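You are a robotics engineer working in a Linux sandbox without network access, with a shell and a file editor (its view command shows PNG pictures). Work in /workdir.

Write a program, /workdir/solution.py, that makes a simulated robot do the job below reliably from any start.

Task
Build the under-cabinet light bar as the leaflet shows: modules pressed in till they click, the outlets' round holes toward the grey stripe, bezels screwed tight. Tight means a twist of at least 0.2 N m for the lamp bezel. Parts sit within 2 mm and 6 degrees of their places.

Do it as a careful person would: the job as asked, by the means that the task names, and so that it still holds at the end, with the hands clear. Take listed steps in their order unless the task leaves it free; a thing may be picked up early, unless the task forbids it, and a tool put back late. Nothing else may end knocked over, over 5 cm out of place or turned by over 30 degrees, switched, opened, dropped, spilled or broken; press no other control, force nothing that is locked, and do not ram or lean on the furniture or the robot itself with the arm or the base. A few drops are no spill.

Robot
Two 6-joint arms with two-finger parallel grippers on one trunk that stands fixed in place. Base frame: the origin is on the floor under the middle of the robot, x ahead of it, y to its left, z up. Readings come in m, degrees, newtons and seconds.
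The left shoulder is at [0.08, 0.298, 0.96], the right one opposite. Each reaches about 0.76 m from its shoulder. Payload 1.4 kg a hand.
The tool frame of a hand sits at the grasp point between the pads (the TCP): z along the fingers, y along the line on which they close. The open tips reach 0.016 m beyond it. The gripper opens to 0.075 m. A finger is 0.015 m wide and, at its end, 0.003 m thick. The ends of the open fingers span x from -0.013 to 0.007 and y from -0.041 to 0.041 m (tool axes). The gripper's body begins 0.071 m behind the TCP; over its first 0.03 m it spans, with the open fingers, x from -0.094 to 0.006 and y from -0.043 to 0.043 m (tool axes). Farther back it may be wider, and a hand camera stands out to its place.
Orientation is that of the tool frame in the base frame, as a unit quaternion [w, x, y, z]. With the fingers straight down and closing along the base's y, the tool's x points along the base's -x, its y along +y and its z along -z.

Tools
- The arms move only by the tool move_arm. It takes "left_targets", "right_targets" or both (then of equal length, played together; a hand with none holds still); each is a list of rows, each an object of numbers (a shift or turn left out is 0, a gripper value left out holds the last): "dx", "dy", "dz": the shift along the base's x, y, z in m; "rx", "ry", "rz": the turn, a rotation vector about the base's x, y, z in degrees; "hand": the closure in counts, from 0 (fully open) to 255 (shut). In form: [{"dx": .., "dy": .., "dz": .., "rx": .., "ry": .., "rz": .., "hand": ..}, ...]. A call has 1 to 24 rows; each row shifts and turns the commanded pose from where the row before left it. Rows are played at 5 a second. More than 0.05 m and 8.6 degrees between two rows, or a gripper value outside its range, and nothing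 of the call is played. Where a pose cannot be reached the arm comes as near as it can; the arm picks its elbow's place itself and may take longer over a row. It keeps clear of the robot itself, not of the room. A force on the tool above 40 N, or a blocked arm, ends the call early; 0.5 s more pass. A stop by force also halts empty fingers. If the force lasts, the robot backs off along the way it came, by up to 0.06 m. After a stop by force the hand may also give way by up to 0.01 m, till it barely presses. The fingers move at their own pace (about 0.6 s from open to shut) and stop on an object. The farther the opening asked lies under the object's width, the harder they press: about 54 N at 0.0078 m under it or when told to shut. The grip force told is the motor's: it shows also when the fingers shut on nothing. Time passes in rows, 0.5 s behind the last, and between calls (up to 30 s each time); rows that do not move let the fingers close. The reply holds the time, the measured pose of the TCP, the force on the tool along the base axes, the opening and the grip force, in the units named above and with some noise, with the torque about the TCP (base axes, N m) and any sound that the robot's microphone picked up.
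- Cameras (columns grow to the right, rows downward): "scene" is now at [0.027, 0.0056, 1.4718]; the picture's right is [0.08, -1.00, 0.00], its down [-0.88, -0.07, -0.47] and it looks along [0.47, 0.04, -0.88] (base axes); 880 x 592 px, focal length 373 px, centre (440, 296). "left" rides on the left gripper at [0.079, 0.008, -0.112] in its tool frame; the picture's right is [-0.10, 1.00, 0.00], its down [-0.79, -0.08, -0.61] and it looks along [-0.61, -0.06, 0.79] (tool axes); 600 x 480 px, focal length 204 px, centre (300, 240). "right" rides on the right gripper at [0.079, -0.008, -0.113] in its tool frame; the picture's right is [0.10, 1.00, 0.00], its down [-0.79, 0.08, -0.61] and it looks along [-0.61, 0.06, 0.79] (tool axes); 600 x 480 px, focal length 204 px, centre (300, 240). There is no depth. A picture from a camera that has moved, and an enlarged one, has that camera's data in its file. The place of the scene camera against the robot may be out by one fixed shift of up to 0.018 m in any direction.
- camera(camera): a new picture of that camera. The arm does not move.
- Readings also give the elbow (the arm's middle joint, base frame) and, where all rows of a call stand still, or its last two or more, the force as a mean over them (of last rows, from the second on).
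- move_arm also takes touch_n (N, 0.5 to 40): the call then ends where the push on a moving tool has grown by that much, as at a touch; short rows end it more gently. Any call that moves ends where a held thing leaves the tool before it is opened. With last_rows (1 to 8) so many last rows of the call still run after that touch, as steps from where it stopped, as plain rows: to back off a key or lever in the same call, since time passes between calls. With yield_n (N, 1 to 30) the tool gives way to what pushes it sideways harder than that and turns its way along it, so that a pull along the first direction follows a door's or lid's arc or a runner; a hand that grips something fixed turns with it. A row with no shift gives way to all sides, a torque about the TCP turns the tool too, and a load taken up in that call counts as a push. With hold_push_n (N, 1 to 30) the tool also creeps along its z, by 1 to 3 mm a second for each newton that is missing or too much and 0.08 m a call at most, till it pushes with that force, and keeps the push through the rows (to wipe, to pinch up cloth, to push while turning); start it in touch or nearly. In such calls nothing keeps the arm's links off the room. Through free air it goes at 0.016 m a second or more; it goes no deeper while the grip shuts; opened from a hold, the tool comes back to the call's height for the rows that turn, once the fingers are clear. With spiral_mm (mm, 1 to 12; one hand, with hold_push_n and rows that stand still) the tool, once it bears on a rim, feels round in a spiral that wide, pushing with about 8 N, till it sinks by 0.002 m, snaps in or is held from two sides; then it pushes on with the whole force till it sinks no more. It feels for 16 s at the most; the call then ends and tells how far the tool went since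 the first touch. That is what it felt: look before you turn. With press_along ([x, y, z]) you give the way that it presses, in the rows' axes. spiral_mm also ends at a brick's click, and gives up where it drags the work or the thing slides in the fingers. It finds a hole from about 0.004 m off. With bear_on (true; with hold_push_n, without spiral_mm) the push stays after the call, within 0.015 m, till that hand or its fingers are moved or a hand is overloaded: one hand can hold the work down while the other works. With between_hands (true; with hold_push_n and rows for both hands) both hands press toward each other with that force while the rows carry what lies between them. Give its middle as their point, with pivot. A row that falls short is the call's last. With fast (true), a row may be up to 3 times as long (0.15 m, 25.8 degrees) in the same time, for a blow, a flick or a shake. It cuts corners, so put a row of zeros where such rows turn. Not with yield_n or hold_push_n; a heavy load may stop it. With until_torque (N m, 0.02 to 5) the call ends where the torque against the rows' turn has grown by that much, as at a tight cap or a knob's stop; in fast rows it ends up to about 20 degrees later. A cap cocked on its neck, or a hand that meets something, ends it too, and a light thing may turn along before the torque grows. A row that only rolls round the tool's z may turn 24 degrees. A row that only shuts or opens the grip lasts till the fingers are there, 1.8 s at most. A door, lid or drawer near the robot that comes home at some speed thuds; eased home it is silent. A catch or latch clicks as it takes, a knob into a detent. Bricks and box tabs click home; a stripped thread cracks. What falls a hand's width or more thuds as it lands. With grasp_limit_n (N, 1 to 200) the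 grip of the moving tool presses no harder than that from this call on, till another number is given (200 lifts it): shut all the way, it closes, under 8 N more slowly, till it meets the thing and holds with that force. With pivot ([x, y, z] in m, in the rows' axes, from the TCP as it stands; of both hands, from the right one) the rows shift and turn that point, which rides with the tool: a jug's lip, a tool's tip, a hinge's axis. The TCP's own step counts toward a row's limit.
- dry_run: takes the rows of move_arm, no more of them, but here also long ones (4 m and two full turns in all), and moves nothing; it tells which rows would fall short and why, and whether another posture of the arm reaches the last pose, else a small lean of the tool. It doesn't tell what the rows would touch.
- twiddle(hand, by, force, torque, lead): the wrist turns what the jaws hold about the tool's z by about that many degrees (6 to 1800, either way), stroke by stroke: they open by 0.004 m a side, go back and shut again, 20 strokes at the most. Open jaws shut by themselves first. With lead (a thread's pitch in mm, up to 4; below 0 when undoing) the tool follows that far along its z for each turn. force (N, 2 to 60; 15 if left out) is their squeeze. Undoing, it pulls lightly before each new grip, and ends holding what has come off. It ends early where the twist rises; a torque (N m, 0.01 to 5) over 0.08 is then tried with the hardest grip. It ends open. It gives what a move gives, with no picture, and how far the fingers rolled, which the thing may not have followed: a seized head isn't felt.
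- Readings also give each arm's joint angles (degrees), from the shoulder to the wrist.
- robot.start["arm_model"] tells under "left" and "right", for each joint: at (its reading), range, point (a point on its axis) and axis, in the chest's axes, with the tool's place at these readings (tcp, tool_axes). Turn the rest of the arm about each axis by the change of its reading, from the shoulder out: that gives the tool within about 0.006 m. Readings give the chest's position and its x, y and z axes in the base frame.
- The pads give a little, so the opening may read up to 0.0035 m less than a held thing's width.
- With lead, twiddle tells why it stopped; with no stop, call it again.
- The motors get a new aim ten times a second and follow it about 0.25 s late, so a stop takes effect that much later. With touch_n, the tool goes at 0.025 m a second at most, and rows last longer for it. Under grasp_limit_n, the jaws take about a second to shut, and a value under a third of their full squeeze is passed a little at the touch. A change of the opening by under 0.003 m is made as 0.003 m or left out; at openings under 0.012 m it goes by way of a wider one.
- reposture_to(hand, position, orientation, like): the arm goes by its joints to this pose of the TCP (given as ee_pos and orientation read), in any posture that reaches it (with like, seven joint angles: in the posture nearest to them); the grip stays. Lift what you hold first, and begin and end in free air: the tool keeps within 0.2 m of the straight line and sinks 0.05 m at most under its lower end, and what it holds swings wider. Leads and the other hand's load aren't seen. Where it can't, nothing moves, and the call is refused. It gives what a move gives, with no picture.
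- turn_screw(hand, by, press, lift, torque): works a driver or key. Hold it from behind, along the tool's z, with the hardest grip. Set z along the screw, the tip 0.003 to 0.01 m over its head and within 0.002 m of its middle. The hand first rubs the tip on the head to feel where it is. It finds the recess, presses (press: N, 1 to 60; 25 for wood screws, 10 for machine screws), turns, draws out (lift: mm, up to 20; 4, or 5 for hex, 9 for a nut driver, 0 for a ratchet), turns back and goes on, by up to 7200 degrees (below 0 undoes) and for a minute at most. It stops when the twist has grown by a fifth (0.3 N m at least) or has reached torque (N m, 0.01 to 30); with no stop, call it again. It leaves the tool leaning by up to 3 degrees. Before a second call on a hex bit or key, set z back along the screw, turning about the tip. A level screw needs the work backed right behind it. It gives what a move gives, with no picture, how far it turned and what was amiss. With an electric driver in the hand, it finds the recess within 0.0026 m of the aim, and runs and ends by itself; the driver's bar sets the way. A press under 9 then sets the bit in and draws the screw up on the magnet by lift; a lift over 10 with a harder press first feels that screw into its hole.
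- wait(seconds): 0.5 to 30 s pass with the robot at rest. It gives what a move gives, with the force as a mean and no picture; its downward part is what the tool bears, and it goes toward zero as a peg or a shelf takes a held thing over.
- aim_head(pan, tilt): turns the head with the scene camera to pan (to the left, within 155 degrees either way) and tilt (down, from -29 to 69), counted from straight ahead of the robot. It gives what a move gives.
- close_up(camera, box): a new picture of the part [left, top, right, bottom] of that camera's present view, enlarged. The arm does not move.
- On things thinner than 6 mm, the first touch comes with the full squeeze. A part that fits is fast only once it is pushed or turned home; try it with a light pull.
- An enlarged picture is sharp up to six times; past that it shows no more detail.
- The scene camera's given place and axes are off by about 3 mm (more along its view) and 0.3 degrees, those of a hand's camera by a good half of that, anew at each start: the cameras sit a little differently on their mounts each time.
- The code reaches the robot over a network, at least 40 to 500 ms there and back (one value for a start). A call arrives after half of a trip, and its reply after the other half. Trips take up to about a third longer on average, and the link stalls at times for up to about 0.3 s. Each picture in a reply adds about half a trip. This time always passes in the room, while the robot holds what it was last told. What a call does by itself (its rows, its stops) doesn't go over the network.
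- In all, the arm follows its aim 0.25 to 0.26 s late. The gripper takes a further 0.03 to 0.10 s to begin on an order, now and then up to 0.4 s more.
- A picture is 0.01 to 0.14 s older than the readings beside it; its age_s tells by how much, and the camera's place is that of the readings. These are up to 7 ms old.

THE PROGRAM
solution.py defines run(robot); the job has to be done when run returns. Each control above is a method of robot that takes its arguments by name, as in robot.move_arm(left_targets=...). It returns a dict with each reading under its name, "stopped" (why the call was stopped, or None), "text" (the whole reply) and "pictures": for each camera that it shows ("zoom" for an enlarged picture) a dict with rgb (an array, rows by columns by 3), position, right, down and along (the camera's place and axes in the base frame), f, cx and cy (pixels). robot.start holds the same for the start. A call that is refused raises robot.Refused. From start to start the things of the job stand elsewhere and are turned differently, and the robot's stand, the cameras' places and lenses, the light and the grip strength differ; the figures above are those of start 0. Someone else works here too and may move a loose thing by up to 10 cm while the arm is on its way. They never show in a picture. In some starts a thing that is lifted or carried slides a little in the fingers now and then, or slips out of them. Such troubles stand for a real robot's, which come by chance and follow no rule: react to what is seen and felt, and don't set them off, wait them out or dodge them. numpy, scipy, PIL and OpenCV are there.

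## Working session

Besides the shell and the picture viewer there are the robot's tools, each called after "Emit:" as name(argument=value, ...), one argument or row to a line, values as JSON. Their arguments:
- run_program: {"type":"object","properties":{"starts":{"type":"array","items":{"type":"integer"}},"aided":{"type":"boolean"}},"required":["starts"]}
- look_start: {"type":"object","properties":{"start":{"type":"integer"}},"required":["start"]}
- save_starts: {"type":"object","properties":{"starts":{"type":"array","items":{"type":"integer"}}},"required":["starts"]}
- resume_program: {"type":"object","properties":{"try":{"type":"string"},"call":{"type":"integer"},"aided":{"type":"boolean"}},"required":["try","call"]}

Start 0 reads:
time_s: 0.0
left_ee_pos: [0.2893, 0.2663, 1.0066]
left_orientation: [0.001, 0.003, 1.0, -0.005]
left_ft_force: [0.0, 0.4, 0.0]
left_ft_torque: [-0.02, 0.02, 0.03]
left_finger_gap: 0.075
left_grip_force: 0.0
left_joint angles: [6.7, 0.8, 0.0, 97.7, 81.4, 89.4, 6.4]
left_elbow: [0.0829, 0.2971, 1.2238]
right_ee_pos: [0.3059, -0.3783, 0.9641]
right_orientation: [-0.011, 0.005, 1.0, -0.003]
right_ft_force: [0.9, -0.2, 0.4]
right_ft_torque: [-0.04, 0.01, -0.04]
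right_finger_gap: 0.075
right_grip_force: 0.0
right_joint angles: [-14.8, 7.2, 0.0, 100.7, 73.1, 90.7, -14.2]
right_elbow: [0.1121, -0.314, 1.2219]
chest position: [0.0002, -0.0001, 0.96]
chest axes: [[1.0, 0.0, 0.0], [0.0, 1.0, 0.0], [0.0, 0.0, 1.0]]
head pan, tilt: [4.4, 61.7]
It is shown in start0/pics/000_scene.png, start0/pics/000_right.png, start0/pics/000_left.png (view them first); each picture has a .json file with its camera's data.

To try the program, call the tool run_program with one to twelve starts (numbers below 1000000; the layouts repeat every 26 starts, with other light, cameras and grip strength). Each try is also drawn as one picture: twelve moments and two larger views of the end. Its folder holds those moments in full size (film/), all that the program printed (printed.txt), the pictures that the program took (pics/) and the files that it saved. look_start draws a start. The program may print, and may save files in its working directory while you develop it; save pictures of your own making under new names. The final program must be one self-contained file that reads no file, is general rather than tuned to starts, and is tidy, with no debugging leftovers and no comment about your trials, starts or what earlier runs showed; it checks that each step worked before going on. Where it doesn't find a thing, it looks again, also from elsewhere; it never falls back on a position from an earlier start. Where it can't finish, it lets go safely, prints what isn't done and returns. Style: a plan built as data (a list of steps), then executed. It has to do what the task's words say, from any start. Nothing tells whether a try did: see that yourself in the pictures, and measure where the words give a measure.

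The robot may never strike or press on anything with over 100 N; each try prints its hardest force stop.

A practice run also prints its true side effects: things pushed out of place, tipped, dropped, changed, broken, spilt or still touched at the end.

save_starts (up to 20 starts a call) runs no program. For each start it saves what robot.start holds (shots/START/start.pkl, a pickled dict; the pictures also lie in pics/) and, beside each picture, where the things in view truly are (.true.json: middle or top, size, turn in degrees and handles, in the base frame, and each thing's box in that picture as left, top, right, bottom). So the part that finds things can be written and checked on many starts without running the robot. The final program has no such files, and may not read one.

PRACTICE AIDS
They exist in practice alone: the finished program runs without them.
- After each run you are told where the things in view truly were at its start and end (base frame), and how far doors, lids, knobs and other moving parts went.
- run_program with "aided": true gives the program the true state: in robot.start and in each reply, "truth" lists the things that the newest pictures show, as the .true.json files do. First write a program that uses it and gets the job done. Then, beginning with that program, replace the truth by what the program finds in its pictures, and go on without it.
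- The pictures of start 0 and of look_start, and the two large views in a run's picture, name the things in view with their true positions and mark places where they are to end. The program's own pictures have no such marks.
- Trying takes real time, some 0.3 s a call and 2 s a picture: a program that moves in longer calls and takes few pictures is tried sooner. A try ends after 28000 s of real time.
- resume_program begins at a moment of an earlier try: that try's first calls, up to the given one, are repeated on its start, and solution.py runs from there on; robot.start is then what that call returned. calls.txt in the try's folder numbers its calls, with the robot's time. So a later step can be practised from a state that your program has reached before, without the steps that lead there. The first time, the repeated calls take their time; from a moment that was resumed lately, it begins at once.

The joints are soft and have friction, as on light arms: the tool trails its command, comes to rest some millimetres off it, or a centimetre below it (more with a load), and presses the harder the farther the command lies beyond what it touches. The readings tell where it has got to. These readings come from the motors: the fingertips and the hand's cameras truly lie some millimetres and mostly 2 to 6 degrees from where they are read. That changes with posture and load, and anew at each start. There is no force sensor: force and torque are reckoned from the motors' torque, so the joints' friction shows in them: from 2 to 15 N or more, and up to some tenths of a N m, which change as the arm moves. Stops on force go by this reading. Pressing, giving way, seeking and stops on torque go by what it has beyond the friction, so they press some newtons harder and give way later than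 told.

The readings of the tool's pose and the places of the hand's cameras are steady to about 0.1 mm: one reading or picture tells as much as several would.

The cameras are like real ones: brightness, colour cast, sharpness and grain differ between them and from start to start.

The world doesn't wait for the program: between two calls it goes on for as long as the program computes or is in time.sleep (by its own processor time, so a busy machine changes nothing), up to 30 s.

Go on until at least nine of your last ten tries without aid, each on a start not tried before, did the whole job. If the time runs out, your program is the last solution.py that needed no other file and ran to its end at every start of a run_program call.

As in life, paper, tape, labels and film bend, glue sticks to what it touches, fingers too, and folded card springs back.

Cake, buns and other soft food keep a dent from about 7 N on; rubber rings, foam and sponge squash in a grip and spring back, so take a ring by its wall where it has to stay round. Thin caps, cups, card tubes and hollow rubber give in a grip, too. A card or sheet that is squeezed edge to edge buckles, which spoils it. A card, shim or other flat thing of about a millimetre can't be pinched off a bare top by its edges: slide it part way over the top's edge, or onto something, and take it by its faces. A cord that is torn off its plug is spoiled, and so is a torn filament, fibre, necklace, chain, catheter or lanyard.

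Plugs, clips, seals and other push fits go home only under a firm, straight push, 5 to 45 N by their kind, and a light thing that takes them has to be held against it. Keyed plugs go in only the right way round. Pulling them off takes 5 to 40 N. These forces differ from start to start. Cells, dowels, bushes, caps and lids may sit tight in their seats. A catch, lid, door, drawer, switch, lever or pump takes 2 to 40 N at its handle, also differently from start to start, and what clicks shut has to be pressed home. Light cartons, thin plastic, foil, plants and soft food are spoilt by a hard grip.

```bash
cd /workdir; ls -laR . | head -50; cat start0/pics/*.json; nproc; free -g; python3 -V
```

```text
.:
total 16
drwxr-xr-x  4 agent agent 4096 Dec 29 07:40 .
drwxr-xr-x 22 root  root  4096 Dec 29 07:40 ..
drwxr-xr-x  2 agent agent 4096 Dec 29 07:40 pics
drwxr-xr-x  3 agent agent 4096 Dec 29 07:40 start0

./pics:
total 8
drwxr-xr-x 2 agent agent 4096 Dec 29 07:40 .
drwxr-xr-x 4 agent agent 4096 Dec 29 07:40 ..

./start0:
total 12
drwxr-xr-x 3 agent agent 4096 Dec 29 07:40 .
drwxr-xr-x 4 agent agent 4096 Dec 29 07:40 ..
drwxr-xr-x 2 agent agent 4096 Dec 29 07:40 pics

./start0/pics:
total 1620
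drwxr-xr-x 2 agent agent   4096 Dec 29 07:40 .
drwxr-xr-x 3 agent agent   4096 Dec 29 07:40 ..
-rw-r--r-- 1 agent agent    199 Jan  1  1970 000_left.json
-rw-r--r-- 1 agent agent 409919 Jan  1  1970 000_left.png
-rw-r--r-- 1 agent agent    197 Jan  1  1970 000_right.json
-rw-r--r-- 1 agent agent 429848 Jan  1  1970 000_right.png
-rw-r--r-- 1 agent agent    197 Jan  1  1970 000_scene.json
-rw-r--r-- 1 agent agent 791689 Jan  1  1970 000_scene.png
{"position": [0.2099, 0.2756, 1.1185], "right": [0.1003, 0.9949, -0.0103], "down": [0.7857, -0.0728, 0.6142], "along": [0.6104, -0.0697, -0.789], "f": 204.1, "cx": 300.0, "cy": 240.0, "age_s": 0.052}{"position": [0.2292, -0.384, 1.0784], "right": [-0.0892, 0.996, -0.0045], "down": [0.8003, 0.0744, 0.595], "along": [0.5929, 0.0495, -0.8038], "f": 204.1, "cx": 300.0, "cy": 240.0, "age_s": 0.043}{"position": [0.027, 0.0056, 1.4718], "right": [0.0766, -0.9971, 0.0], "down": [-0.8776, -0.0675, -0.4746], "along": [0.4732, 0.0364, -0.8802], "f": 373.4, "cx": 440.0, "cy": 296.0, "age_s": 0.035}2
               total        used        free      shared  buff/cache   available
Mem:               3           0           3           0           0           3
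Swap:              0           0           0
Python 3.13.15
```

View /workdir/start0/pics/000_scene.png

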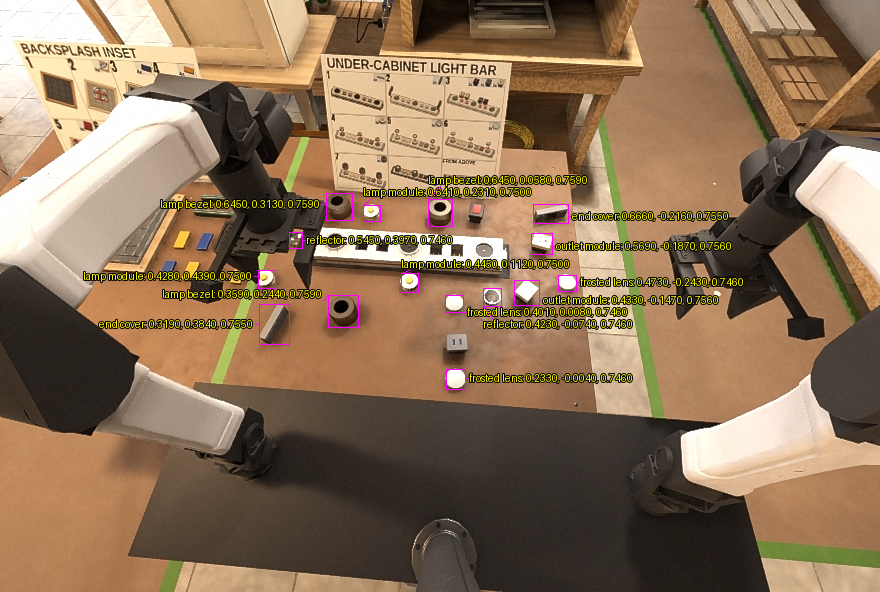

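View /workdir/start0/pics/000_right.png

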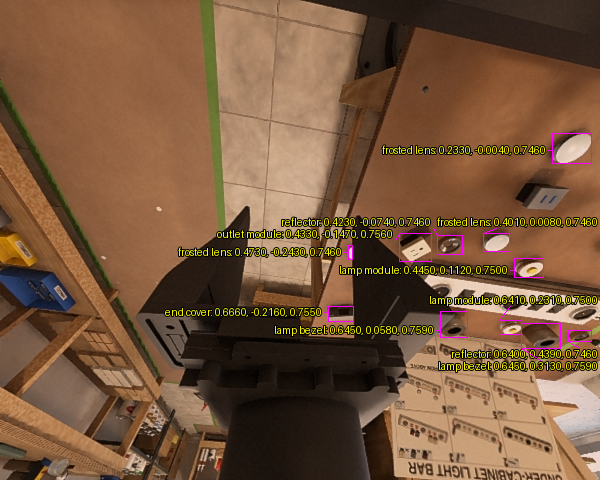

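View /workdir/start0/pics/000_left.png

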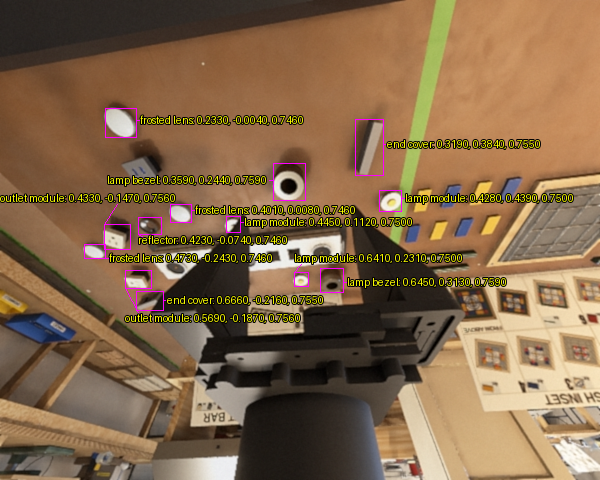

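Emit:
save_starts(
  starts=[0,1,2,3,4,5,6,7,8,9,10,11,12],
)

```text
shots/0: start.pkl, pics/000_scene.true.json, pics/000_right.true.json, pics/000_left.true.json
shots/1: start.pkl, pics/000_scene.true.json, pics/000_right.true.json, pics/000_left.true.json
shots/2: start.pkl, pics/000_scene.true.json, pics/000_right.true.json, pics/000_left.true.json
shots/3: start.pkl, pics/000_scene.true.json, pics/000_right.true.json, pics/000_left.true.json
shots/4: start.pkl, pics/000_scene.true.json, pics/000_right.true.json, pics/000_left.true.json
shots/5: start.pkl, pics/000_scene.true.json, pics/000_right.true.json, pics/000_left.true.json
shots/6: start.pkl, pics/000_scene.true.json, pics/000_right.true.json, pics/000_left.true.json
shots/7: start.pkl, pics/000_scene.true.json, pics/000_right.true.json, pics/000_left.true.json
shots/8: start.pkl, pics/000_scene.true.json, pics/000_right.true.json, pics/000_left.true.json
shots/9: start.pkl, pics/000_scene.true.json, pics/000_right.true.json, pics/000_left.true.json
shots/10: start.pkl, pics/000_scene.true.json, pics/000_right.true.json, pics/000_left.true.json
shots/11: start.pkl, pics/000_scene.true.json, pics/000_right.true.json, pics/000_left.true.json
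shots/12: start.pkl, pics/000_scene.true.json, pics/000_right.true.json, pics/000_left.true.json
```

```bash
cd /workdir; cat > solution.py <<'EOF'
import numpy as np
from PIL import Image
def run(robot):
    s = robot.start
    for k, v in s.items():
        if k != 'pictures':
            print(k, v)
    r = robot.close_up(camera="scene", box=[315, 50, 520, 195])
    print(r['text'])
    r = robot.close_up(camera="scene", box=[320, 68, 420, 135])
    r = robot.close_up(camera="scene", box=[410, 68, 510, 135])
    r = robot.close_up(camera="scene", box=[320, 125, 420, 192])
    r = robot.close_up(camera="scene", box=[410, 125, 510, 192])
    r = robot.close_up(camera="scene", box=[300, 180, 440, 290])
    r = robot.close_up(camera="scene", box=[420, 180, 590, 320])
    print({k: v for k, v in r.items() if k != 'pictures'})
    print({k: {a: (b if a != 'rgb' else b.shape) for a, b in v.items()} for k, v in r['pictures'].items()})
EOF
```

```text
(no output)
```

Emit:
run_program(
  starts=[0],
  aided=true,
)

```text
start 0: the program ran to its end; ended at 2 s after 7 calls; force stops 0; side effects: none; picture: runs/002_start0/film.png
truly, at the start (base frame, m): reflector middle [0.64, 0.439, 0.746], turned 83.0 degrees; frosted lens middle [0.233, -0.004, 0.746], turned -53.0 degrees; reflector middle [0.545, 0.397, 0.746], turned 177.0 degrees; frosted lens middle [0.401, 0.008, 0.746], turned 61.0 degrees; reflector middle [0.423, -0.074, 0.746], turned 30.0 degrees; frosted lens middle [0.473, -0.243, 0.746], turned -138.0 degrees; end cover middle [0.666, -0.216, 0.755], turned 18.0 degrees; end cover middle [0.319, 0.384, 0.755], turned -103.0 degrees; lamp module middle [0.428, 0.439, 0.75], turned 69.0 degrees; lamp bezel middle [0.645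, 0.313, 0.759], turned -62.0 degrees; lamp module middle [0.445, 0.112, 0.75], turned 93.0 degrees; lamp bezel middle [0.359, 0.244, 0.759], turned 144.0 degrees; lamp module middle [0.641, 0.231, 0.75], turned 41.0 degrees; lamp bezel middle [0.645, 0.058, 0.759], turned -21.0 degrees; outlet module middle [0.569, -0.187, 0.756], turned -15.0 degrees; outlet module middle [0.433, -0.147, 0.756], turned -127.0 degrees
truly, at the end (base frame, m): reflector middle [0.64, 0.439, 0.746], turned 83.0 degrees; frosted lens middle [0.233, -0.004, 0.746], turned -53.0 degrees; reflector middle [0.545, 0.397, 0.746], turned 177.0 degrees; frosted lens middle [0.401, 0.008, 0.746], turned 61.0 degrees; reflector middle [0.423, -0.074, 0.746], turned 30.0 degrees; frosted lens middle [0.473, -0.243, 0.746], turned -138.0 degrees; end cover middle [0.666, -0.216, 0.755], turned 18.0 degrees; end cover middle [0.319, 0.384, 0.755], turned -103.0 degrees; lamp module middle [0.428, 0.439, 0.75], turned 69.0 degrees; lamp bezel middle [0.645, 0.313, 0.759], turned -62.0 degrees; lamp module middle [0.445, 0.112, 0.75], turned 93.0 degrees; lamp bezel middle [0.359, 0.244, 0.759], turned 144.0 degrees; lamp module middle [0.641, 0.231, 0.75], turned 41.0 degrees; lamp bezel middle [0.645, 0.058, 0.759], turned -21.0 degrees; outlet module middle [0.569, -0.187, 0.756], turned -15.0 degrees; outlet module middle [0.433, -0.147, 0.756], turned -127.0 degrees
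39, 0.746], 'size': [0.038, 0.038, 0.011], 'yaw': 83.0, 'tilt': 0, 'foot_top_z': [0.74, 0.751]}, {'name': 'frosted lens', 'centre': [0.233, -0.004, 0.746], 'size': [0.039, 0.039, 0.012], 'yaw': -53.0, 'tilt': 0, 'foot_top_z': [0.74, 0.752]}, {'name': 'reflector', 'centre': [0.545, 0.397, 0.746], 'size': [0.038, 0.038, 0.011], 'yaw': 177.0, 'tilt': 0, 'foot_top_z': [0.74, 0.751]}, {'name': 'frosted lens', 'centre': [0.401, 0.008, 0.746], 'size': [0.039, 0.039, 0.012], 'yaw': 61.0, 'tilt': 0, 'foot_top_z': [0.74, 0.752]}, {'name': 'reflector', 'centre': [0.423, -0.074, 0.746], 'size': [0.038, 0.038, 0.011], 'yaw': 30.0, 'tilt': 0, 'foot_top_z': [0.74, 0.751]}, {'name': 'frosted lens', 'centre': [0.473, -0.243, 0.746], 'size': [0.039, 0.039, 0.012], 'yaw': -138.0, 'tilt': 0, 'foot_top_z': [0.74, 0.752]}, {'name': 'end cover', 'centre': [0.666, -0.216, 0.755], 'size': [0.016, 0.08, 0.03], 'yaw': 18.0, 'tilt': 0, 'foot_top_z': [0.74, 0.77]}, {'name': 'end cover', 'centre': [0.319, 0.384, 0.755], 'size': [0.016, 0.08, 0.03], 'yaw': -103.0, 'tilt': 0, 'foot_top_z': [0.74, 0.77]}, {'name': 'lamp module', 'centre': [0.428, 0.439, 0.75], 'size': [0.039, 0.039, 0.021], 'yaw': 69.0, 'tilt': 0, 'foot_top_z': [0.74, 0.761]}, {'name': 'lamp bezel', 'centre': [0.645, 0.313, 0.759], 'size': [0.056, 0.056, 0.039], 'yaw': -62.0, 'tilt': 0, 'foot_top_z': [0.74, 0.779]}, {'name': 'lamp module', 'centre': [0.445, 0.112, 0.75], 'size': [0.039, 0.039, 0.021], 'yaw': 93.0, 'tilt': 0, 'foot_top_z': [0.74, 0.761]}, {'name': 'lamp bezel', 'centre': [0.359, 0.244, 0.759], 'size': [0.056, 0.056, 0.039], 'yaw': 144.0, 'tilt': 0, 'foot_top_z': [0.74, 0.779]}, {'name': 'lamp module', 'centre': [0.641, 0.231, 0.75], 'size': [0.039, 0.039, 0.021], 'yaw': 41.0, 'tilt': 0, 'foot_top_z': [0.74, 0.761]}, {'name':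 'lamp bezel', 'centre': [0.645, 0.058, 0.759], 'size': [0.056, 0.056, 0.039], 'yaw': -21.0, 'tilt': 0, 'foot_top_z': [0.74, 0.779]}, {'name': 'outlet module', 'centre': [0.569, -0.187, 0.756], 'size': [0.035, 0.042, 0.032], 'yaw': -15.0, 'tilt': 0, 'foot_top_z': [0.74, 0.772]}, {'name': 'outlet module', 'centre': [0.433, -0.147, 0.756], 'size': [0.035, 0.042, 0.032], 'yaw': -127.0, 'tilt': 0, 'foot_top_z': [0.74, 0.772]}]}
{'zoom': {'position': array([0.027 , 0.0056, 1.4718]), 'right': array([ 0.0766, -0.9971,  0.    ]), 'down': array([-0.8776, -0.0675, -0.4746]), 'along': array([ 0.4732,  0.0364, -0.8802]), 'f': 1579.0, 'cx': 165.1, 'cy': 490.5, 'age_s': 0.042, 'rgb': (592, 880, 3)}}
```

```bash
cd /workdir; ls -R runs | head -60; cut -c1-3000 runs/002_start0/printed.txt | head -60; cat shots/0/pics/000_scene.true.json
```

```text
runs:
002_start0

runs/002_start0:
calls.txt
film
film.png
pics
printed.txt
solution.py

runs/002_start0/film:
00_0s.png
01_0s.png
02_0s.png
03_0s.png
04_0s.png
05_0s.png
06_2s.png
07_2s.png
08_2s.png
09_2s.png
10_2s.png
11_2s.png

runs/002_start0/pics:
000_left.json
000_left.png
000_right.json
000_right.png
000_scene.json
000_scene.png
001_zoom.json
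001_zoom.png
002_zoom.json
002_zoom.png
003_zoom.json
003_zoom.png
004_zoom.json
004_zoom.png
005_zoom.json
005_zoom.png
006_zoom.json
006_zoom.png
007_zoom.json
007_zoom.png
stopped None
text time_s: 0.0
left_ee_pos: [0.2893, 0.2663, 1.0066]
left_orientation: [0.001, 0.003, 1.0, -0.005]
left_ft_force: [0.0, 0.4, 0.0]
left_ft_torque: [-0.02, 0.02, 0.03]
left_finger_gap: 0.075
left_grip_force: 0.0
left_joint angles: [6.7, 0.8, 0.0, 97.7, 81.4, 89.4, 6.4]
left_elbow: [0.0829, 0.2971, 1.2238]
right_ee_pos: [0.3059, -0.3783, 0.9641]
right_orientation: [-0.011, 0.005, 1.0, -0.003]
right_ft_force: [0.9, -0.2, 0.4]
right_ft_torque: [-0.04, 0.01, -0.04]
right_finger_gap: 0.075
right_grip_force: 0.0
right_joint angles: [-14.8, 7.2, 0.0, 100.7, 73.1, 90.7, -14.2]
right_elbow: [0.1121, -0.314, 1.2219]
chest position: [0.0002, -0.0001, 0.96]
chest axes: [[1.0, 0.0, 0.0], [0.0, 1.0, 0.0], [0.0, 0.0, 1.0]]
head pan, tilt: [4.4, 61.7]
time_s 0.0
left_ee_pos [0.2893, 0.2663, 1.0066]
left_orientation [0.001, 0.003, 1.0, -0.005]
left_ft_force [0.0, 0.4, 0.0]
left_ft_torque [-0.02, 0.02, 0.03]
left_finger_gap 0.075
left_grip_force 0.0
left_joint angles [6.7, 0.8, 0.0, 97.7, 81.4, 89.4, 6.4]
left_elbow [0.0829, 0.2971, 1.2238]
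right_ee_pos [0.3059, -0.3783, 0.9641]
right_orientation [-0.011, 0.005, 1.0, -0.003]
right_ft_force [0.9, -0.2, 0.4]
right_ft_torque [-0.04, 0.01, -0.04]
right_finger_gap 0.075
right_grip_force 0.0
right_joint angles [-14.8, 7.2, 0.0, 100.7, 73.1, 90.7, -14.2]
right_elbow [0.1121, -0.314, 1.2219]
chest position [0.0002, -0.0001, 0.96]
chest axes [[1.0, 0.0, 0.0], [0.0, 1.0, 0.0], [0.0, 0.0, 1.0]]
head pan, tilt [4.4, 61.7]
truth [{'name': 'reflector', 'centre': [0.64, 0.439, 0.746], 'size': [0.038, 0.038, 0.011], 'yaw': 83.0, 'tilt': 0, 'foot_top_z': [0.74, 0.751]}, {'name': 'frosted lens', 'centre': [0.233, -0.004, 0.746], 'size': [0.039, 0.039, 0.012], 'yaw': -53.0, 'tilt': 0, 'foot_top_z': [0.74, 0.752]}, {'name': 'reflector', 'centre': [0.545, 0.397, 0.746], 'size': [0.038, 0.038, 0.011], 'yaw': 177.0, 'tilt': 0, 'foot_top_z': [0.74, 0.751]}, {'name': 'frosted lens', 'centre': [0.401, 0.008, 0.746], 'size': [0.039, 0.039, 0.012], 'yaw': 61.0, 'tilt': 0, 'foot_top_z': [0.74, 0.752]}, {'name': 'reflector', 'centre': [0.423, -0.074, 0.746], 'size': [0.038, 0.038, 0.011], 'yaw': 30.0, 'tilt': 0, 'foot_top_z': [0.74, 0.751]}, {'name': 'frosted lens', 'centre': [0.473, -0.243, 0.746], 'size': [0.039, 0.039, 0.012], 'yaw': -138.0, 'tilt': 0, 'foot_top_z': [0.74, 0.752]}, {'name': 'end cover', 'centre': [0.666, -0.216, 0.755], 'size': [0.016, 0.08, 0.03], 'yaw': 18.0, 'tilt': 0, 'foot_top_z': [0.74, 0.77]}, {'name': 'end cover', 'centre': [0.319, 0.384, 0.755], 'size': [0.016, 0.08, 0.03], 'yaw': -103.0, 'tilt': 0, 'foot_top_z': [0.74, 0.77]}, {'name': 'lamp module', 'centre': [0.428, 0.439, 0.75], 'size': [0.039, 0.039, 0.021], 'yaw': 69.0, 'tilt': 0, 'foot_top_z': [0.74, 0.761]}, {'name': 'lamp bezel', 'centre': [0.645, 0.313, 0.759], 'size': [0.056, 0.056, 0.039], 'yaw':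 -62.0, 'tilt': 0, 'foot_top_z': [0.74, 0.779]}, {'name': 'lamp module', 'centre': [0.445, 0.112, 0.75], 'size': [0.039, 0.039, 0.021], 'yaw': 93.0, 'tilt': 0, 'foot_top_z': [0.74, 0.761]}, {'name': 'lamp bezel', 'centre': [0.359, 0.244, 0.759], 'size': [0.056, 0.056, 0.039], 'yaw': 144.0, 'tilt': 0, 'foot_top_z': [0.74, 0.779]}, {'name': 'lamp module', 'centre': [0.641, 0.231, 0.75], 'size': [0.039, 0.039, 0.021], 'yaw': 41.0, 'tilt': 0, 'foot_top_z': [0.74, 0.761]}, {'name': 'lamp bezel', 'centre': [0.645, 0.058, 0.759], 'size': [0.056, 0.056, 0.039], 'yaw': -21.0, 'tilt': 0, 'foot_top_z': [0.74, 0.779]}, {'name': 'outlet module', 'centre': [0.569, -0.187, 0.756], 'size': [0.035, 0.042, 0.032], 'yaw': -15.0, 'tilt': 0, 'foot_top_z': [0.74, 0.772]}, {'name': 'outlet module', 'centre': [0.433, -0.147, 0.756], 'size': [0.035, 0.042, 0.032], 'yaw': -127.0, 'tilt': 0, 'foot_top_z': [0.74, 0.772]}]
arm_model {'left': {'at': [6.69, 0.77, 0.0, 97.74, 81.36, 89.37, 6.42], 'range': [[-148.0, 173.0], [-88.0, 118.0], [0.0, 0.0], [2.0, 175.0], [-88.0, 88.0], [2.0, 178.0], [-118.0, 118.0]], 'point': [[0.06, 0.3, -0.0409], [0.0799, 0.2976, 0.0], [0.0799, 0.2976, 0.0], [0.0834, 0.2972, 0.264], [0.3329, 0.268, 0.287], [0.3723, 0.2634, 0.2131], [0.3331, 0.2676, 0.1777]], 'axis': [[0.0, 0.0, -1.0], [0.1165, 0.9932, 0.0], [0.0, 0.0, 0.0], [0.1165, 0.9932, 0.0], [0.1165, 0.9932, 0.0], [0.9932, -0.1165, 0.0021], [-0.0008, 0.0111, 0.9999]], 'slides': [False, False, False, False, False, False, False], 'tcp': [0.2892, 0.2663, 0.0467], 'tool_axes': [[-1.0, 0.0047, -0.0009], [0.0047, 0.9999, -0.0111], [0.0008, -0.0111, -0.9999]]}, 'right': {'at': [-14.81, 7.24, 0.0, 100.74, 73.12, 90.71, -14.24], 'range': [[-148.0, 173.0], [-88.0, 118.0], [0.0, 0.0], [2.0, 175.0], [-88.0, 88.0], [2.0, 178.0], [-118.0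, 118.0]], 'point': [[0.06, -0.3, -0.0409], [0.0793, -0.3051, 0.0], [0.0793, -0.3051, 0.0], [0.1115, -0.3136, 0.2619], [0.3547, -0.3779, 0.2433], [0.3915, -0.3877, 0.1686], [0.3526, -0.3778, 0.1341]], 'axis': [[0.0, 0.0, 1.0], [0.2557, 0.9668, 0.0], [0.0, 0.0, 0.0], [0.2557, 0.9668, 0.0], [0.2557, 0.9668, 0.0], [-0.9666, 0.2556, 0.0192], [-0.0217, -0.007, -0.9997]], 'slides': [False, False, False, False, False, False, False], 'tcp': [0.3057, -0.3783, 0.004], 'tool_axes': [[-0.9997, 0.01, 0.0216], [0.0099, 0.9999, -0.0072], [-0.0217, -0.007, -0.9997]]}}
4.08 times; it has an f, cx and cy of its own
{'stopped': None, 'text': '4.23 times; it has an f, cx and cy of its own', '4.23 times; it has an f, cx and cy of its own': '', 'truth': [{'name': 'reflector', 'centre': [0.64, 0.439, 0.746], 'size': [0.038, 0.038, 0.011], 'yaw': 83.0, 'tilt': 0, 'foot_top_z': [0.74, 0.751]}, {'name': 'frosted lens', 'centre': [0.233, -0.004, 0.746], 'size': [0.039, 0.039, 0.012], 'yaw': -53.0, 'tilt': 0, 'foot_top_z': [0.74, 0.752]}, {'name': 'reflector', 'centre': [0.545, 0.397, 0.746], 'size': [0.038, 0.038, 0.011], 'yaw': 177.0, 'tilt': 0, 'foot_top_z': [0.74, 0.751]}, {'name': 'frosted lens', 'centre': [0.401, 0.008, 0.746], 'size': [0.039, 0.039, 0.012], 'yaw': 61.0, 'tilt': 0, 'foot_top_z': [0.74, 0.752]}, {'name': 'reflector', 'centre': [0.423, -0.074, 0.746], 'size': [0.038, 0.038, 0.011], 'yaw': 30.0, 'tilt': 0, 'foot_top_z': [0.74, 0.751]}, {'name': 'frosted lens', 'centre': [0.473, -0.243, 0.746], 'size': [0.039, 0.039, 0.012], 'yaw': -138.0, 'tilt': 0, 'foot_top_z': [0.74, 0.752]}, {'name': 'end cover', 'centre': [0.666, -0.216, 0.755], 'size': [0.016, 0.08, 0.03], 'yaw': 18.0, 'tilt': 0, 'foot_top_z': [0.74, 0.77]}, {'name': 'end cover', 'centre': [0.319, 0.384, 0.755], 'size': [0.016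, 0.08, 0.03], 'yaw': -103.0, 'tilt': 0, 'foot_top_z': [0.74, 0.77]}, {'name': 'lamp module', 'centre': [0.428, 0.439, 0.75], 'size': [0.039, 0.039, 0.021], 'yaw': 69.0, 'tilt': 0, 'foot_top_z': [0.74, 0.761]}, {'name': 'lamp bezel', 'centre': [0.645, 0.313, 0.759], 'size': [0.056, 0.056, 0.039], 'yaw': -62.0, 'tilt': 0, 'foot_top_z': [0.74, 0.779]}, {'name': 'lamp module', 'centre': [0.445, 0.112, 0.75], 'size': [0.039, 0.039, 0.021], 'yaw': 93.0, 'tilt': 0, 'foot_top_z': [0.74, 0.761]}, {'name': 'lamp bezel', 'centre': [0.359, 0.244, 0.759], 'size': [0.056, 0.056, 0.039], 'yaw': 144.0, 'tilt': 0, 'foot_top_z': [0.74, 0.779]}, {'name': 'lamp module', 'centre': [0.641, 0.231, 0.75], 'size': [0.039, 0.039, 0.021], 'yaw': 41.0, 'tilt': 0, 'foot_top_z': [0.74, 0.761]}, {'name': 'lamp bezel', 'centre': [0.645, 0.058, 0.759], 'size': [0.056, 0.056, 0.039], 'yaw': -21.0, 'tilt': 0, 'foot_top_z': [0.74, 0.779]}, {'name': 'outlet module', 'centre': [0.569, -0.187, 0.756], 'size': [0.035, 0.042, 0.032], 'yaw': -15.0, 'tilt': 0, 'foot_top_z': [0.74, 0.772]}, {'name': 'outlet module', 'centre': [0.433, -0.147, 0.756], 'size': [0.035, 0.042, 0.032], 'yaw': -127.0, 'tilt': 0, 'foot_top_z': [0.74, 0.772]}]}
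{'zoom': {'position': array([0.027 , 0.0056, 1.4718]), 'right': array([ 0.0766, -0.9971,  0.    ]), 'down': array([-0.8776, -0.0675, -0.4746]), 'along': array([ 0.4732,  0.0364, -0.8802]), 'f': 1579.0, 'cx': 165.1, 'cy': 490.5, 'age_s': 0.042, 'rgb': (592, 880, 3)}}
{"time_s": 0.0, "things": [{"name": "reflector", "centre": [0.64, 0.439, 0.746], "size": [0.038, 0.038, 0.011], "yaw": 83.0, "tilt": 0, "foot_top_z": [0.74, 0.751]}, {"name": "frosted lens", "centre": [0.233, -0.004, 0.746], "size": [0.039, 0.039, 0.012], "yaw": -53.0, "tilt": 0, "foot_top_z": [0.74, 0.752], "box": [446, 369, 465, 389]}, {"name": "reflector", "centre": [0.545, 0.397, 0.746], "size": [0.038, 0.038, 0.011], "yaw": 177.0, "tilt": 0, "foot_top_z": [0.74, 0.751], "box": [289, 232, 302, 248]}, {"name": "frosted lens", "centre": [0.401, 0.008, 0.746], "size": [0.039, 0.039, 0.012], "yaw": 61.0, "tilt": 0, "foot_top_z": [0.74, 0.752], "box": [445, 295, 463, 312]}, {"name": "reflector", "centre": [0.423, -0.074, 0.746], "size": [0.038, 0.038, 0.011], "yaw": 30.0, "tilt": 0, "foot_top_z": [0.74, 0.751], "box": [483, 288, 501, 306]}, {"name": "frosted lens", "centre": [0.473, -0.243, 0.746], "size": [0.039, 0.039, 0.012], "yaw": -138.0, "tilt": 0, "foot_top_z": [0.74, 0.752], "box": [558, 275, 576, 291]}, {"name": "end cover", "centre": [0.666, -0.216, 0.755], "size": [0.016, 0.08, 0.03], "yaw": 18.0, "tilt": 0, "foot_top_z": [0.74, 0.77], "box": [533, 204, 568, 223]}, {"name": "end cover", "centre": [0.319, 0.384, 0.755], "size": [0.016, 0.08, 0.03], "yaw": -103.0, "tilt": 0, "foot_top_z": [0.74, 0.77], "box": [259, 304, 289, 344]}, {"name": "lamp module", "centre": [0.428, 0.439, 0.75], "size": [0.039, 0.039, 0.021], "yaw": 69.0, "tilt": 0, "foot_top_z": [0.74, 0.761], "box": [258, 270, 275, 288]}, {"name":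 "lamp bezel", "centre": [0.645, 0.313, 0.759], "size": [0.056, 0.056, 0.039], "yaw": -62.0, "tilt": 0, "foot_top_z": [0.74, 0.779], "box": [326, 193, 352, 220]}, {"name": "lamp module", "centre": [0.445, 0.112, 0.75], "size": [0.039, 0.039, 0.021], "yaw": 93.0, "tilt": 0, "foot_top_z": [0.74, 0.761], "box": [401, 273, 418, 292]}, {"name": "lamp bezel", "centre": [0.359, 0.244, 0.759], "size": [0.056, 0.056, 0.039], "yaw": 144.0, "tilt": 0, "foot_top_z": [0.74, 0.779], "box": [328, 295, 358, 327]}, {"name": "lamp module", "centre": [0.641, 0.231, 0.75], "size": [0.039, 0.039, 0.021], "yaw": 41.0, "tilt": 0, "foot_top_z": [0.74, 0.761], "box": [363, 205, 380, 221]}, {"name": "lamp bezel", "centre": [0.645, 0.058, 0.759], "size": [0.056, 0.056, 0.039], "yaw": -21.0, "tilt": 0, "foot_top_z": [0.74, 0.779], "box": [428, 199, 452, 226]}, {"name": "outlet module", "centre": [0.569, -0.187, 0.756], "size": [0.035, 0.042, 0.032], "yaw": -15.0, "tilt": 0, "foot_top_z": [0.74, 0.772], "box": [531, 233, 552, 254]}, {"name": "outlet module", "centre": [0.433, -0.147, 0.756], "size": [0.035, 0.042, 0.032], "yaw": -127.0, "tilt": 0, "foot_top_z": [0.74, 0.772], "box": [514, 280, 539, 305]}]}
```

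View /workdir/runs/002_start0/pics/001_zoom.png

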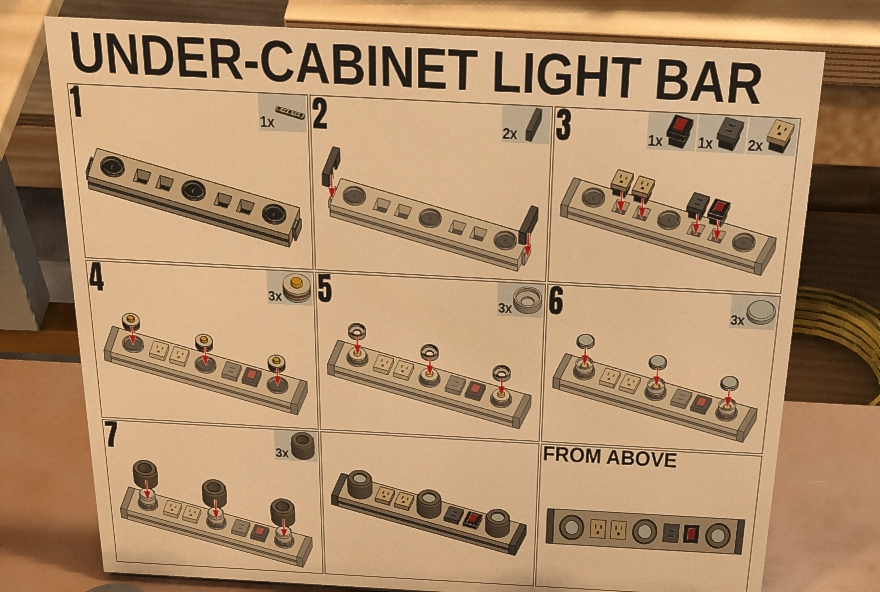

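View /workdir/runs/002_start0/pics/002_zoom.png

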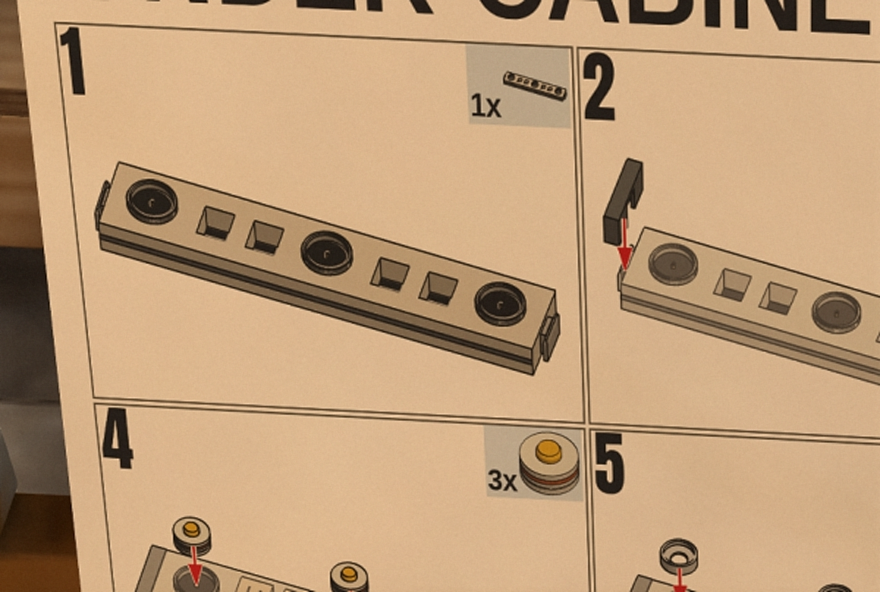

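View /workdir/runs/002_start0/pics/003_zoom.png

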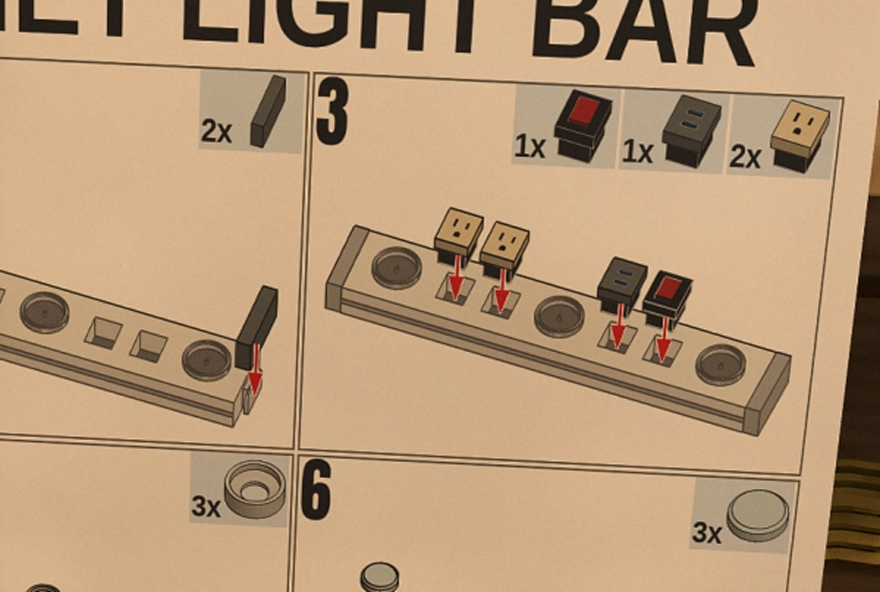

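View /workdir/runs/002_start0/pics/004_zoom.png

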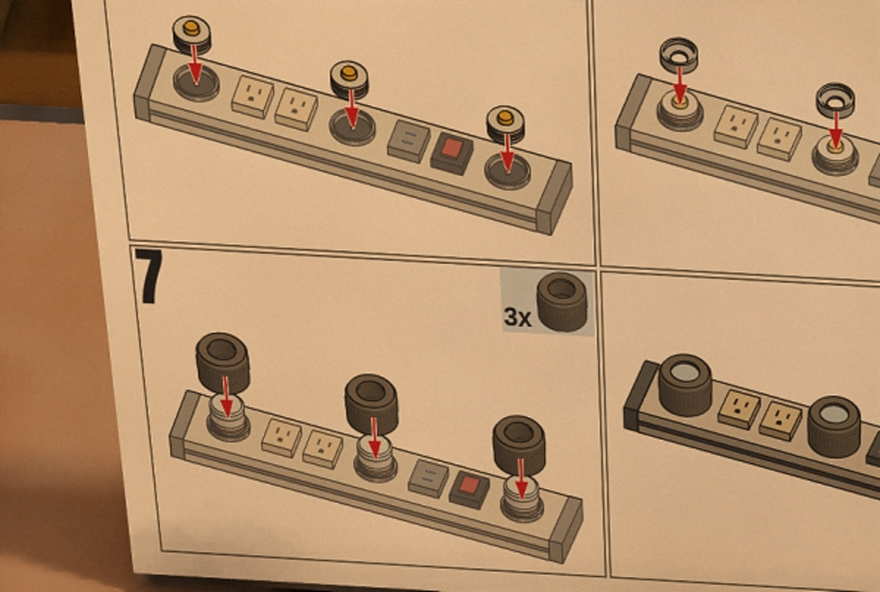

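View /workdir/runs/002_start0/pics/005_zoom.png

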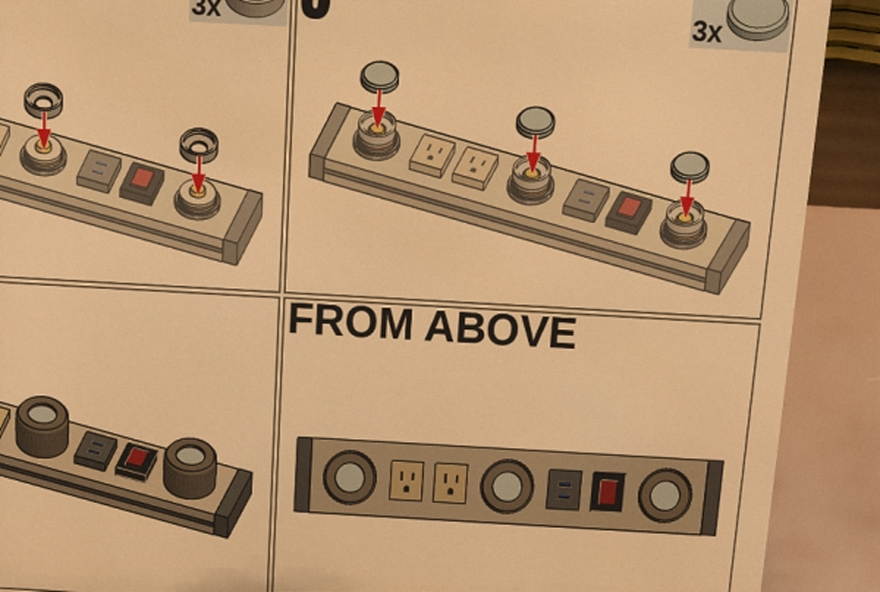

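View /workdir/runs/002_start0/pics/006_zoom.png

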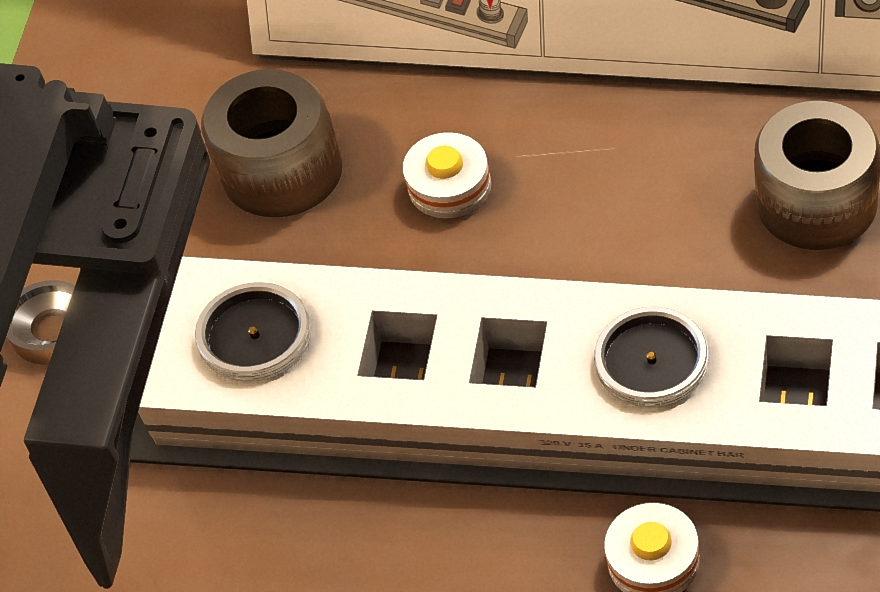

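View /workdir/runs/002_start0/pics/007_zoom.png

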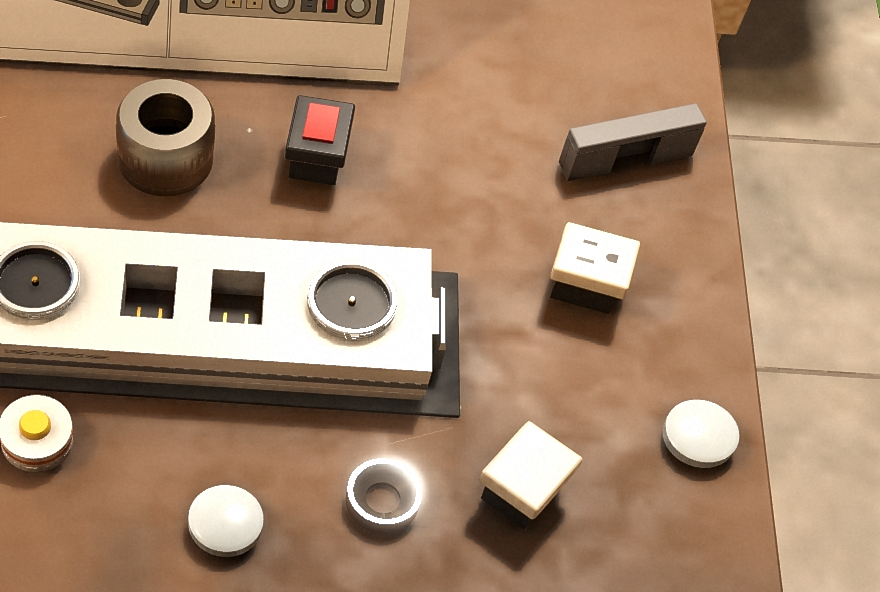

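View /workdir/runs/002_start0/film.png

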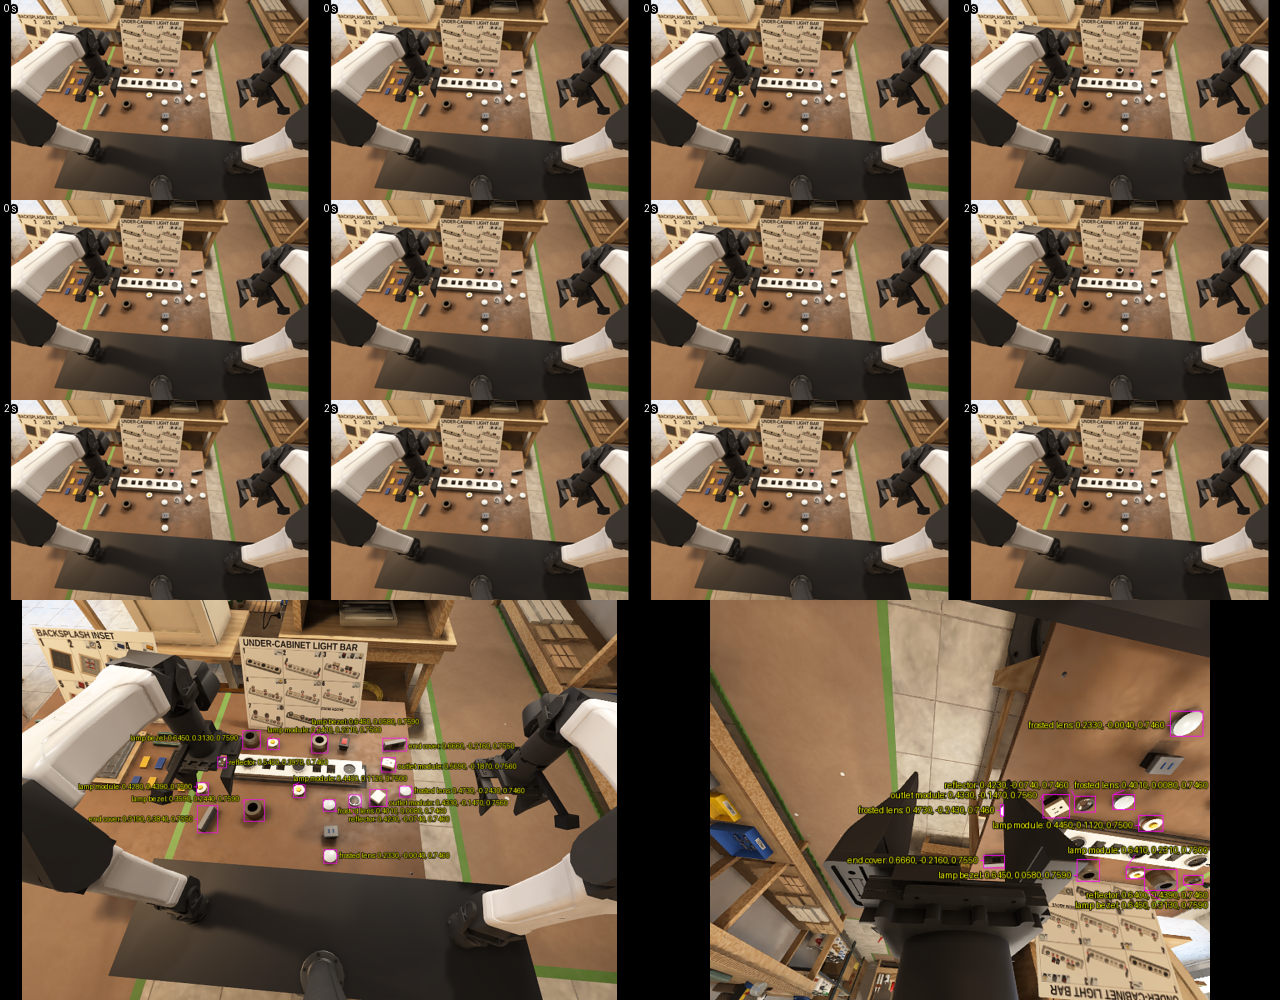

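```bash
cd /workdir; cat > /tmp/m.py <<'EOF'
import pickle, numpy as np, cv2
ims=[]
for s in range(1,13):
    d=pickle.load(open(f'shots/{s}/start.pkl','rb'))
    ims.append(d['pictures']['scene']['rgb'])
    p=d['pictures']['scene']
    print(s, p['position'], p['f'], d['head pan, tilt'], d['left_ee_pos'], d['right_ee_pos'], d['chest position'], d['pictures']['left']['f'], d['pictures']['right']['f'], p['rgb'].shape)
for k in range(3):
    a=ims[4*k:4*k+4]
    m=np.vstack([np.hstack(a[:2]),np.hstack(a[2:])])
    cv2.imwrite(f'/tmp/m{k}.png',m[:,:,::-1])
EOF
python3 /tmp/m.py
```

```text
1 [0.0214 0.0068 1.4672] 333.2 [5.8, 65.3] [0.2983, 0.1473, 1.0231] [0.3209, -0.0881, 0.9671] [0.0, 0.0001, 0.96] 204.1 204.1 (592, 880, 3)
2 [0.0294 0.0111 1.4744] 450.8 [8.3, 59.6] [0.3187, 0.2358, 1.0002] [0.3146, -0.1099, 0.9675] [-0.0, 0.0001, 0.96] 204.1 204.1 (592, 880, 3)
3 [0.0322 0.0113 1.4772] 450.8 [8.2, 57.6] [0.3363, 0.3066, 0.9666] [0.3004, -0.3948, 0.9643] [0.0, -0.0001, 0.9601] 204.1 204.1 (592, 880, 3)
4 [0.0319 0.0192 1.4785] 329.2 [13.9, 56.7] [0.2632, 0.0641, 0.9679] [0.3267, -0.2196, 0.998] [0.0, 0.0001, 0.9601] 204.1 204.1 (592, 880, 3)
5 [ 0.0285 -0.0128  1.4739] 391.6 [-9.7, 60.0] [0.3015, 0.1461, 1.0223] [0.257, -0.4714, 0.9639] [0.0, -0.0, 0.9601] 204.1 204.1 (592, 880, 3)
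6 [0.0272 0.0031 1.4719] 428.7 [2.4, 61.6] [0.3033, 0.1357, 0.996] [0.3088, -0.1226, 0.9674] [0.0, 0.0, 0.9601] 204.1 204.1 (592, 880, 3)
7 [ 0.0126 -0.0247  1.4642] 358.0 [-22.8, 68.0] [0.3214, 0.2323, 0.9661] [0.315, -0.1096, 0.9667] [0.0, 0.0, 0.9599] 204.1 204.1 (592, 880, 3)
8 [0.0309 0.0057 1.4754] 384.2 [4.3, 58.9] [0.3235, 0.2288, 0.9668] [0.3171, -0.0989, 0.9676] [-0.0, -0.0, 0.9602] 204.1 204.1 (592, 880, 3)
9 [0.0164 0.0271 1.4674] 374.7 [23.5, 65.2] [0.3356, 0.2625, 0.9668] [0.2916, -0.4146, 0.9666] [-0.0002, 0.0002, 0.9599] 204.1 204.1 (592, 880, 3)
10 [ 0.0274 -0.005   1.4722] 338.3 [-3.9, 61.4] [0.2695, 0.455, 1.0042] [0.3013, -0.1425, 0.9667] [-0.0, 0.0002, 0.96] 204.1 204.1 (592, 880, 3)
11 [ 0.0279 -0.0023  1.4724] 346.2 [-1.8, 61.2] [0.3194, 0.0918, 0.9677] [0.3243, -0.226, 0.9665] [0.0, 0.0, 0.9599] 204.1 204.1 (592, 880, 3)
12 [0.0275 0.0363 1.4803] 372.3 [26.2, 55.4] [0.3429, 0.1959, 0.9668] [0.289, -0.4144, 0.9637] [-0.0001, 0.0001, 0.9597] 204.1 204.1 (592, 880, 3)
```

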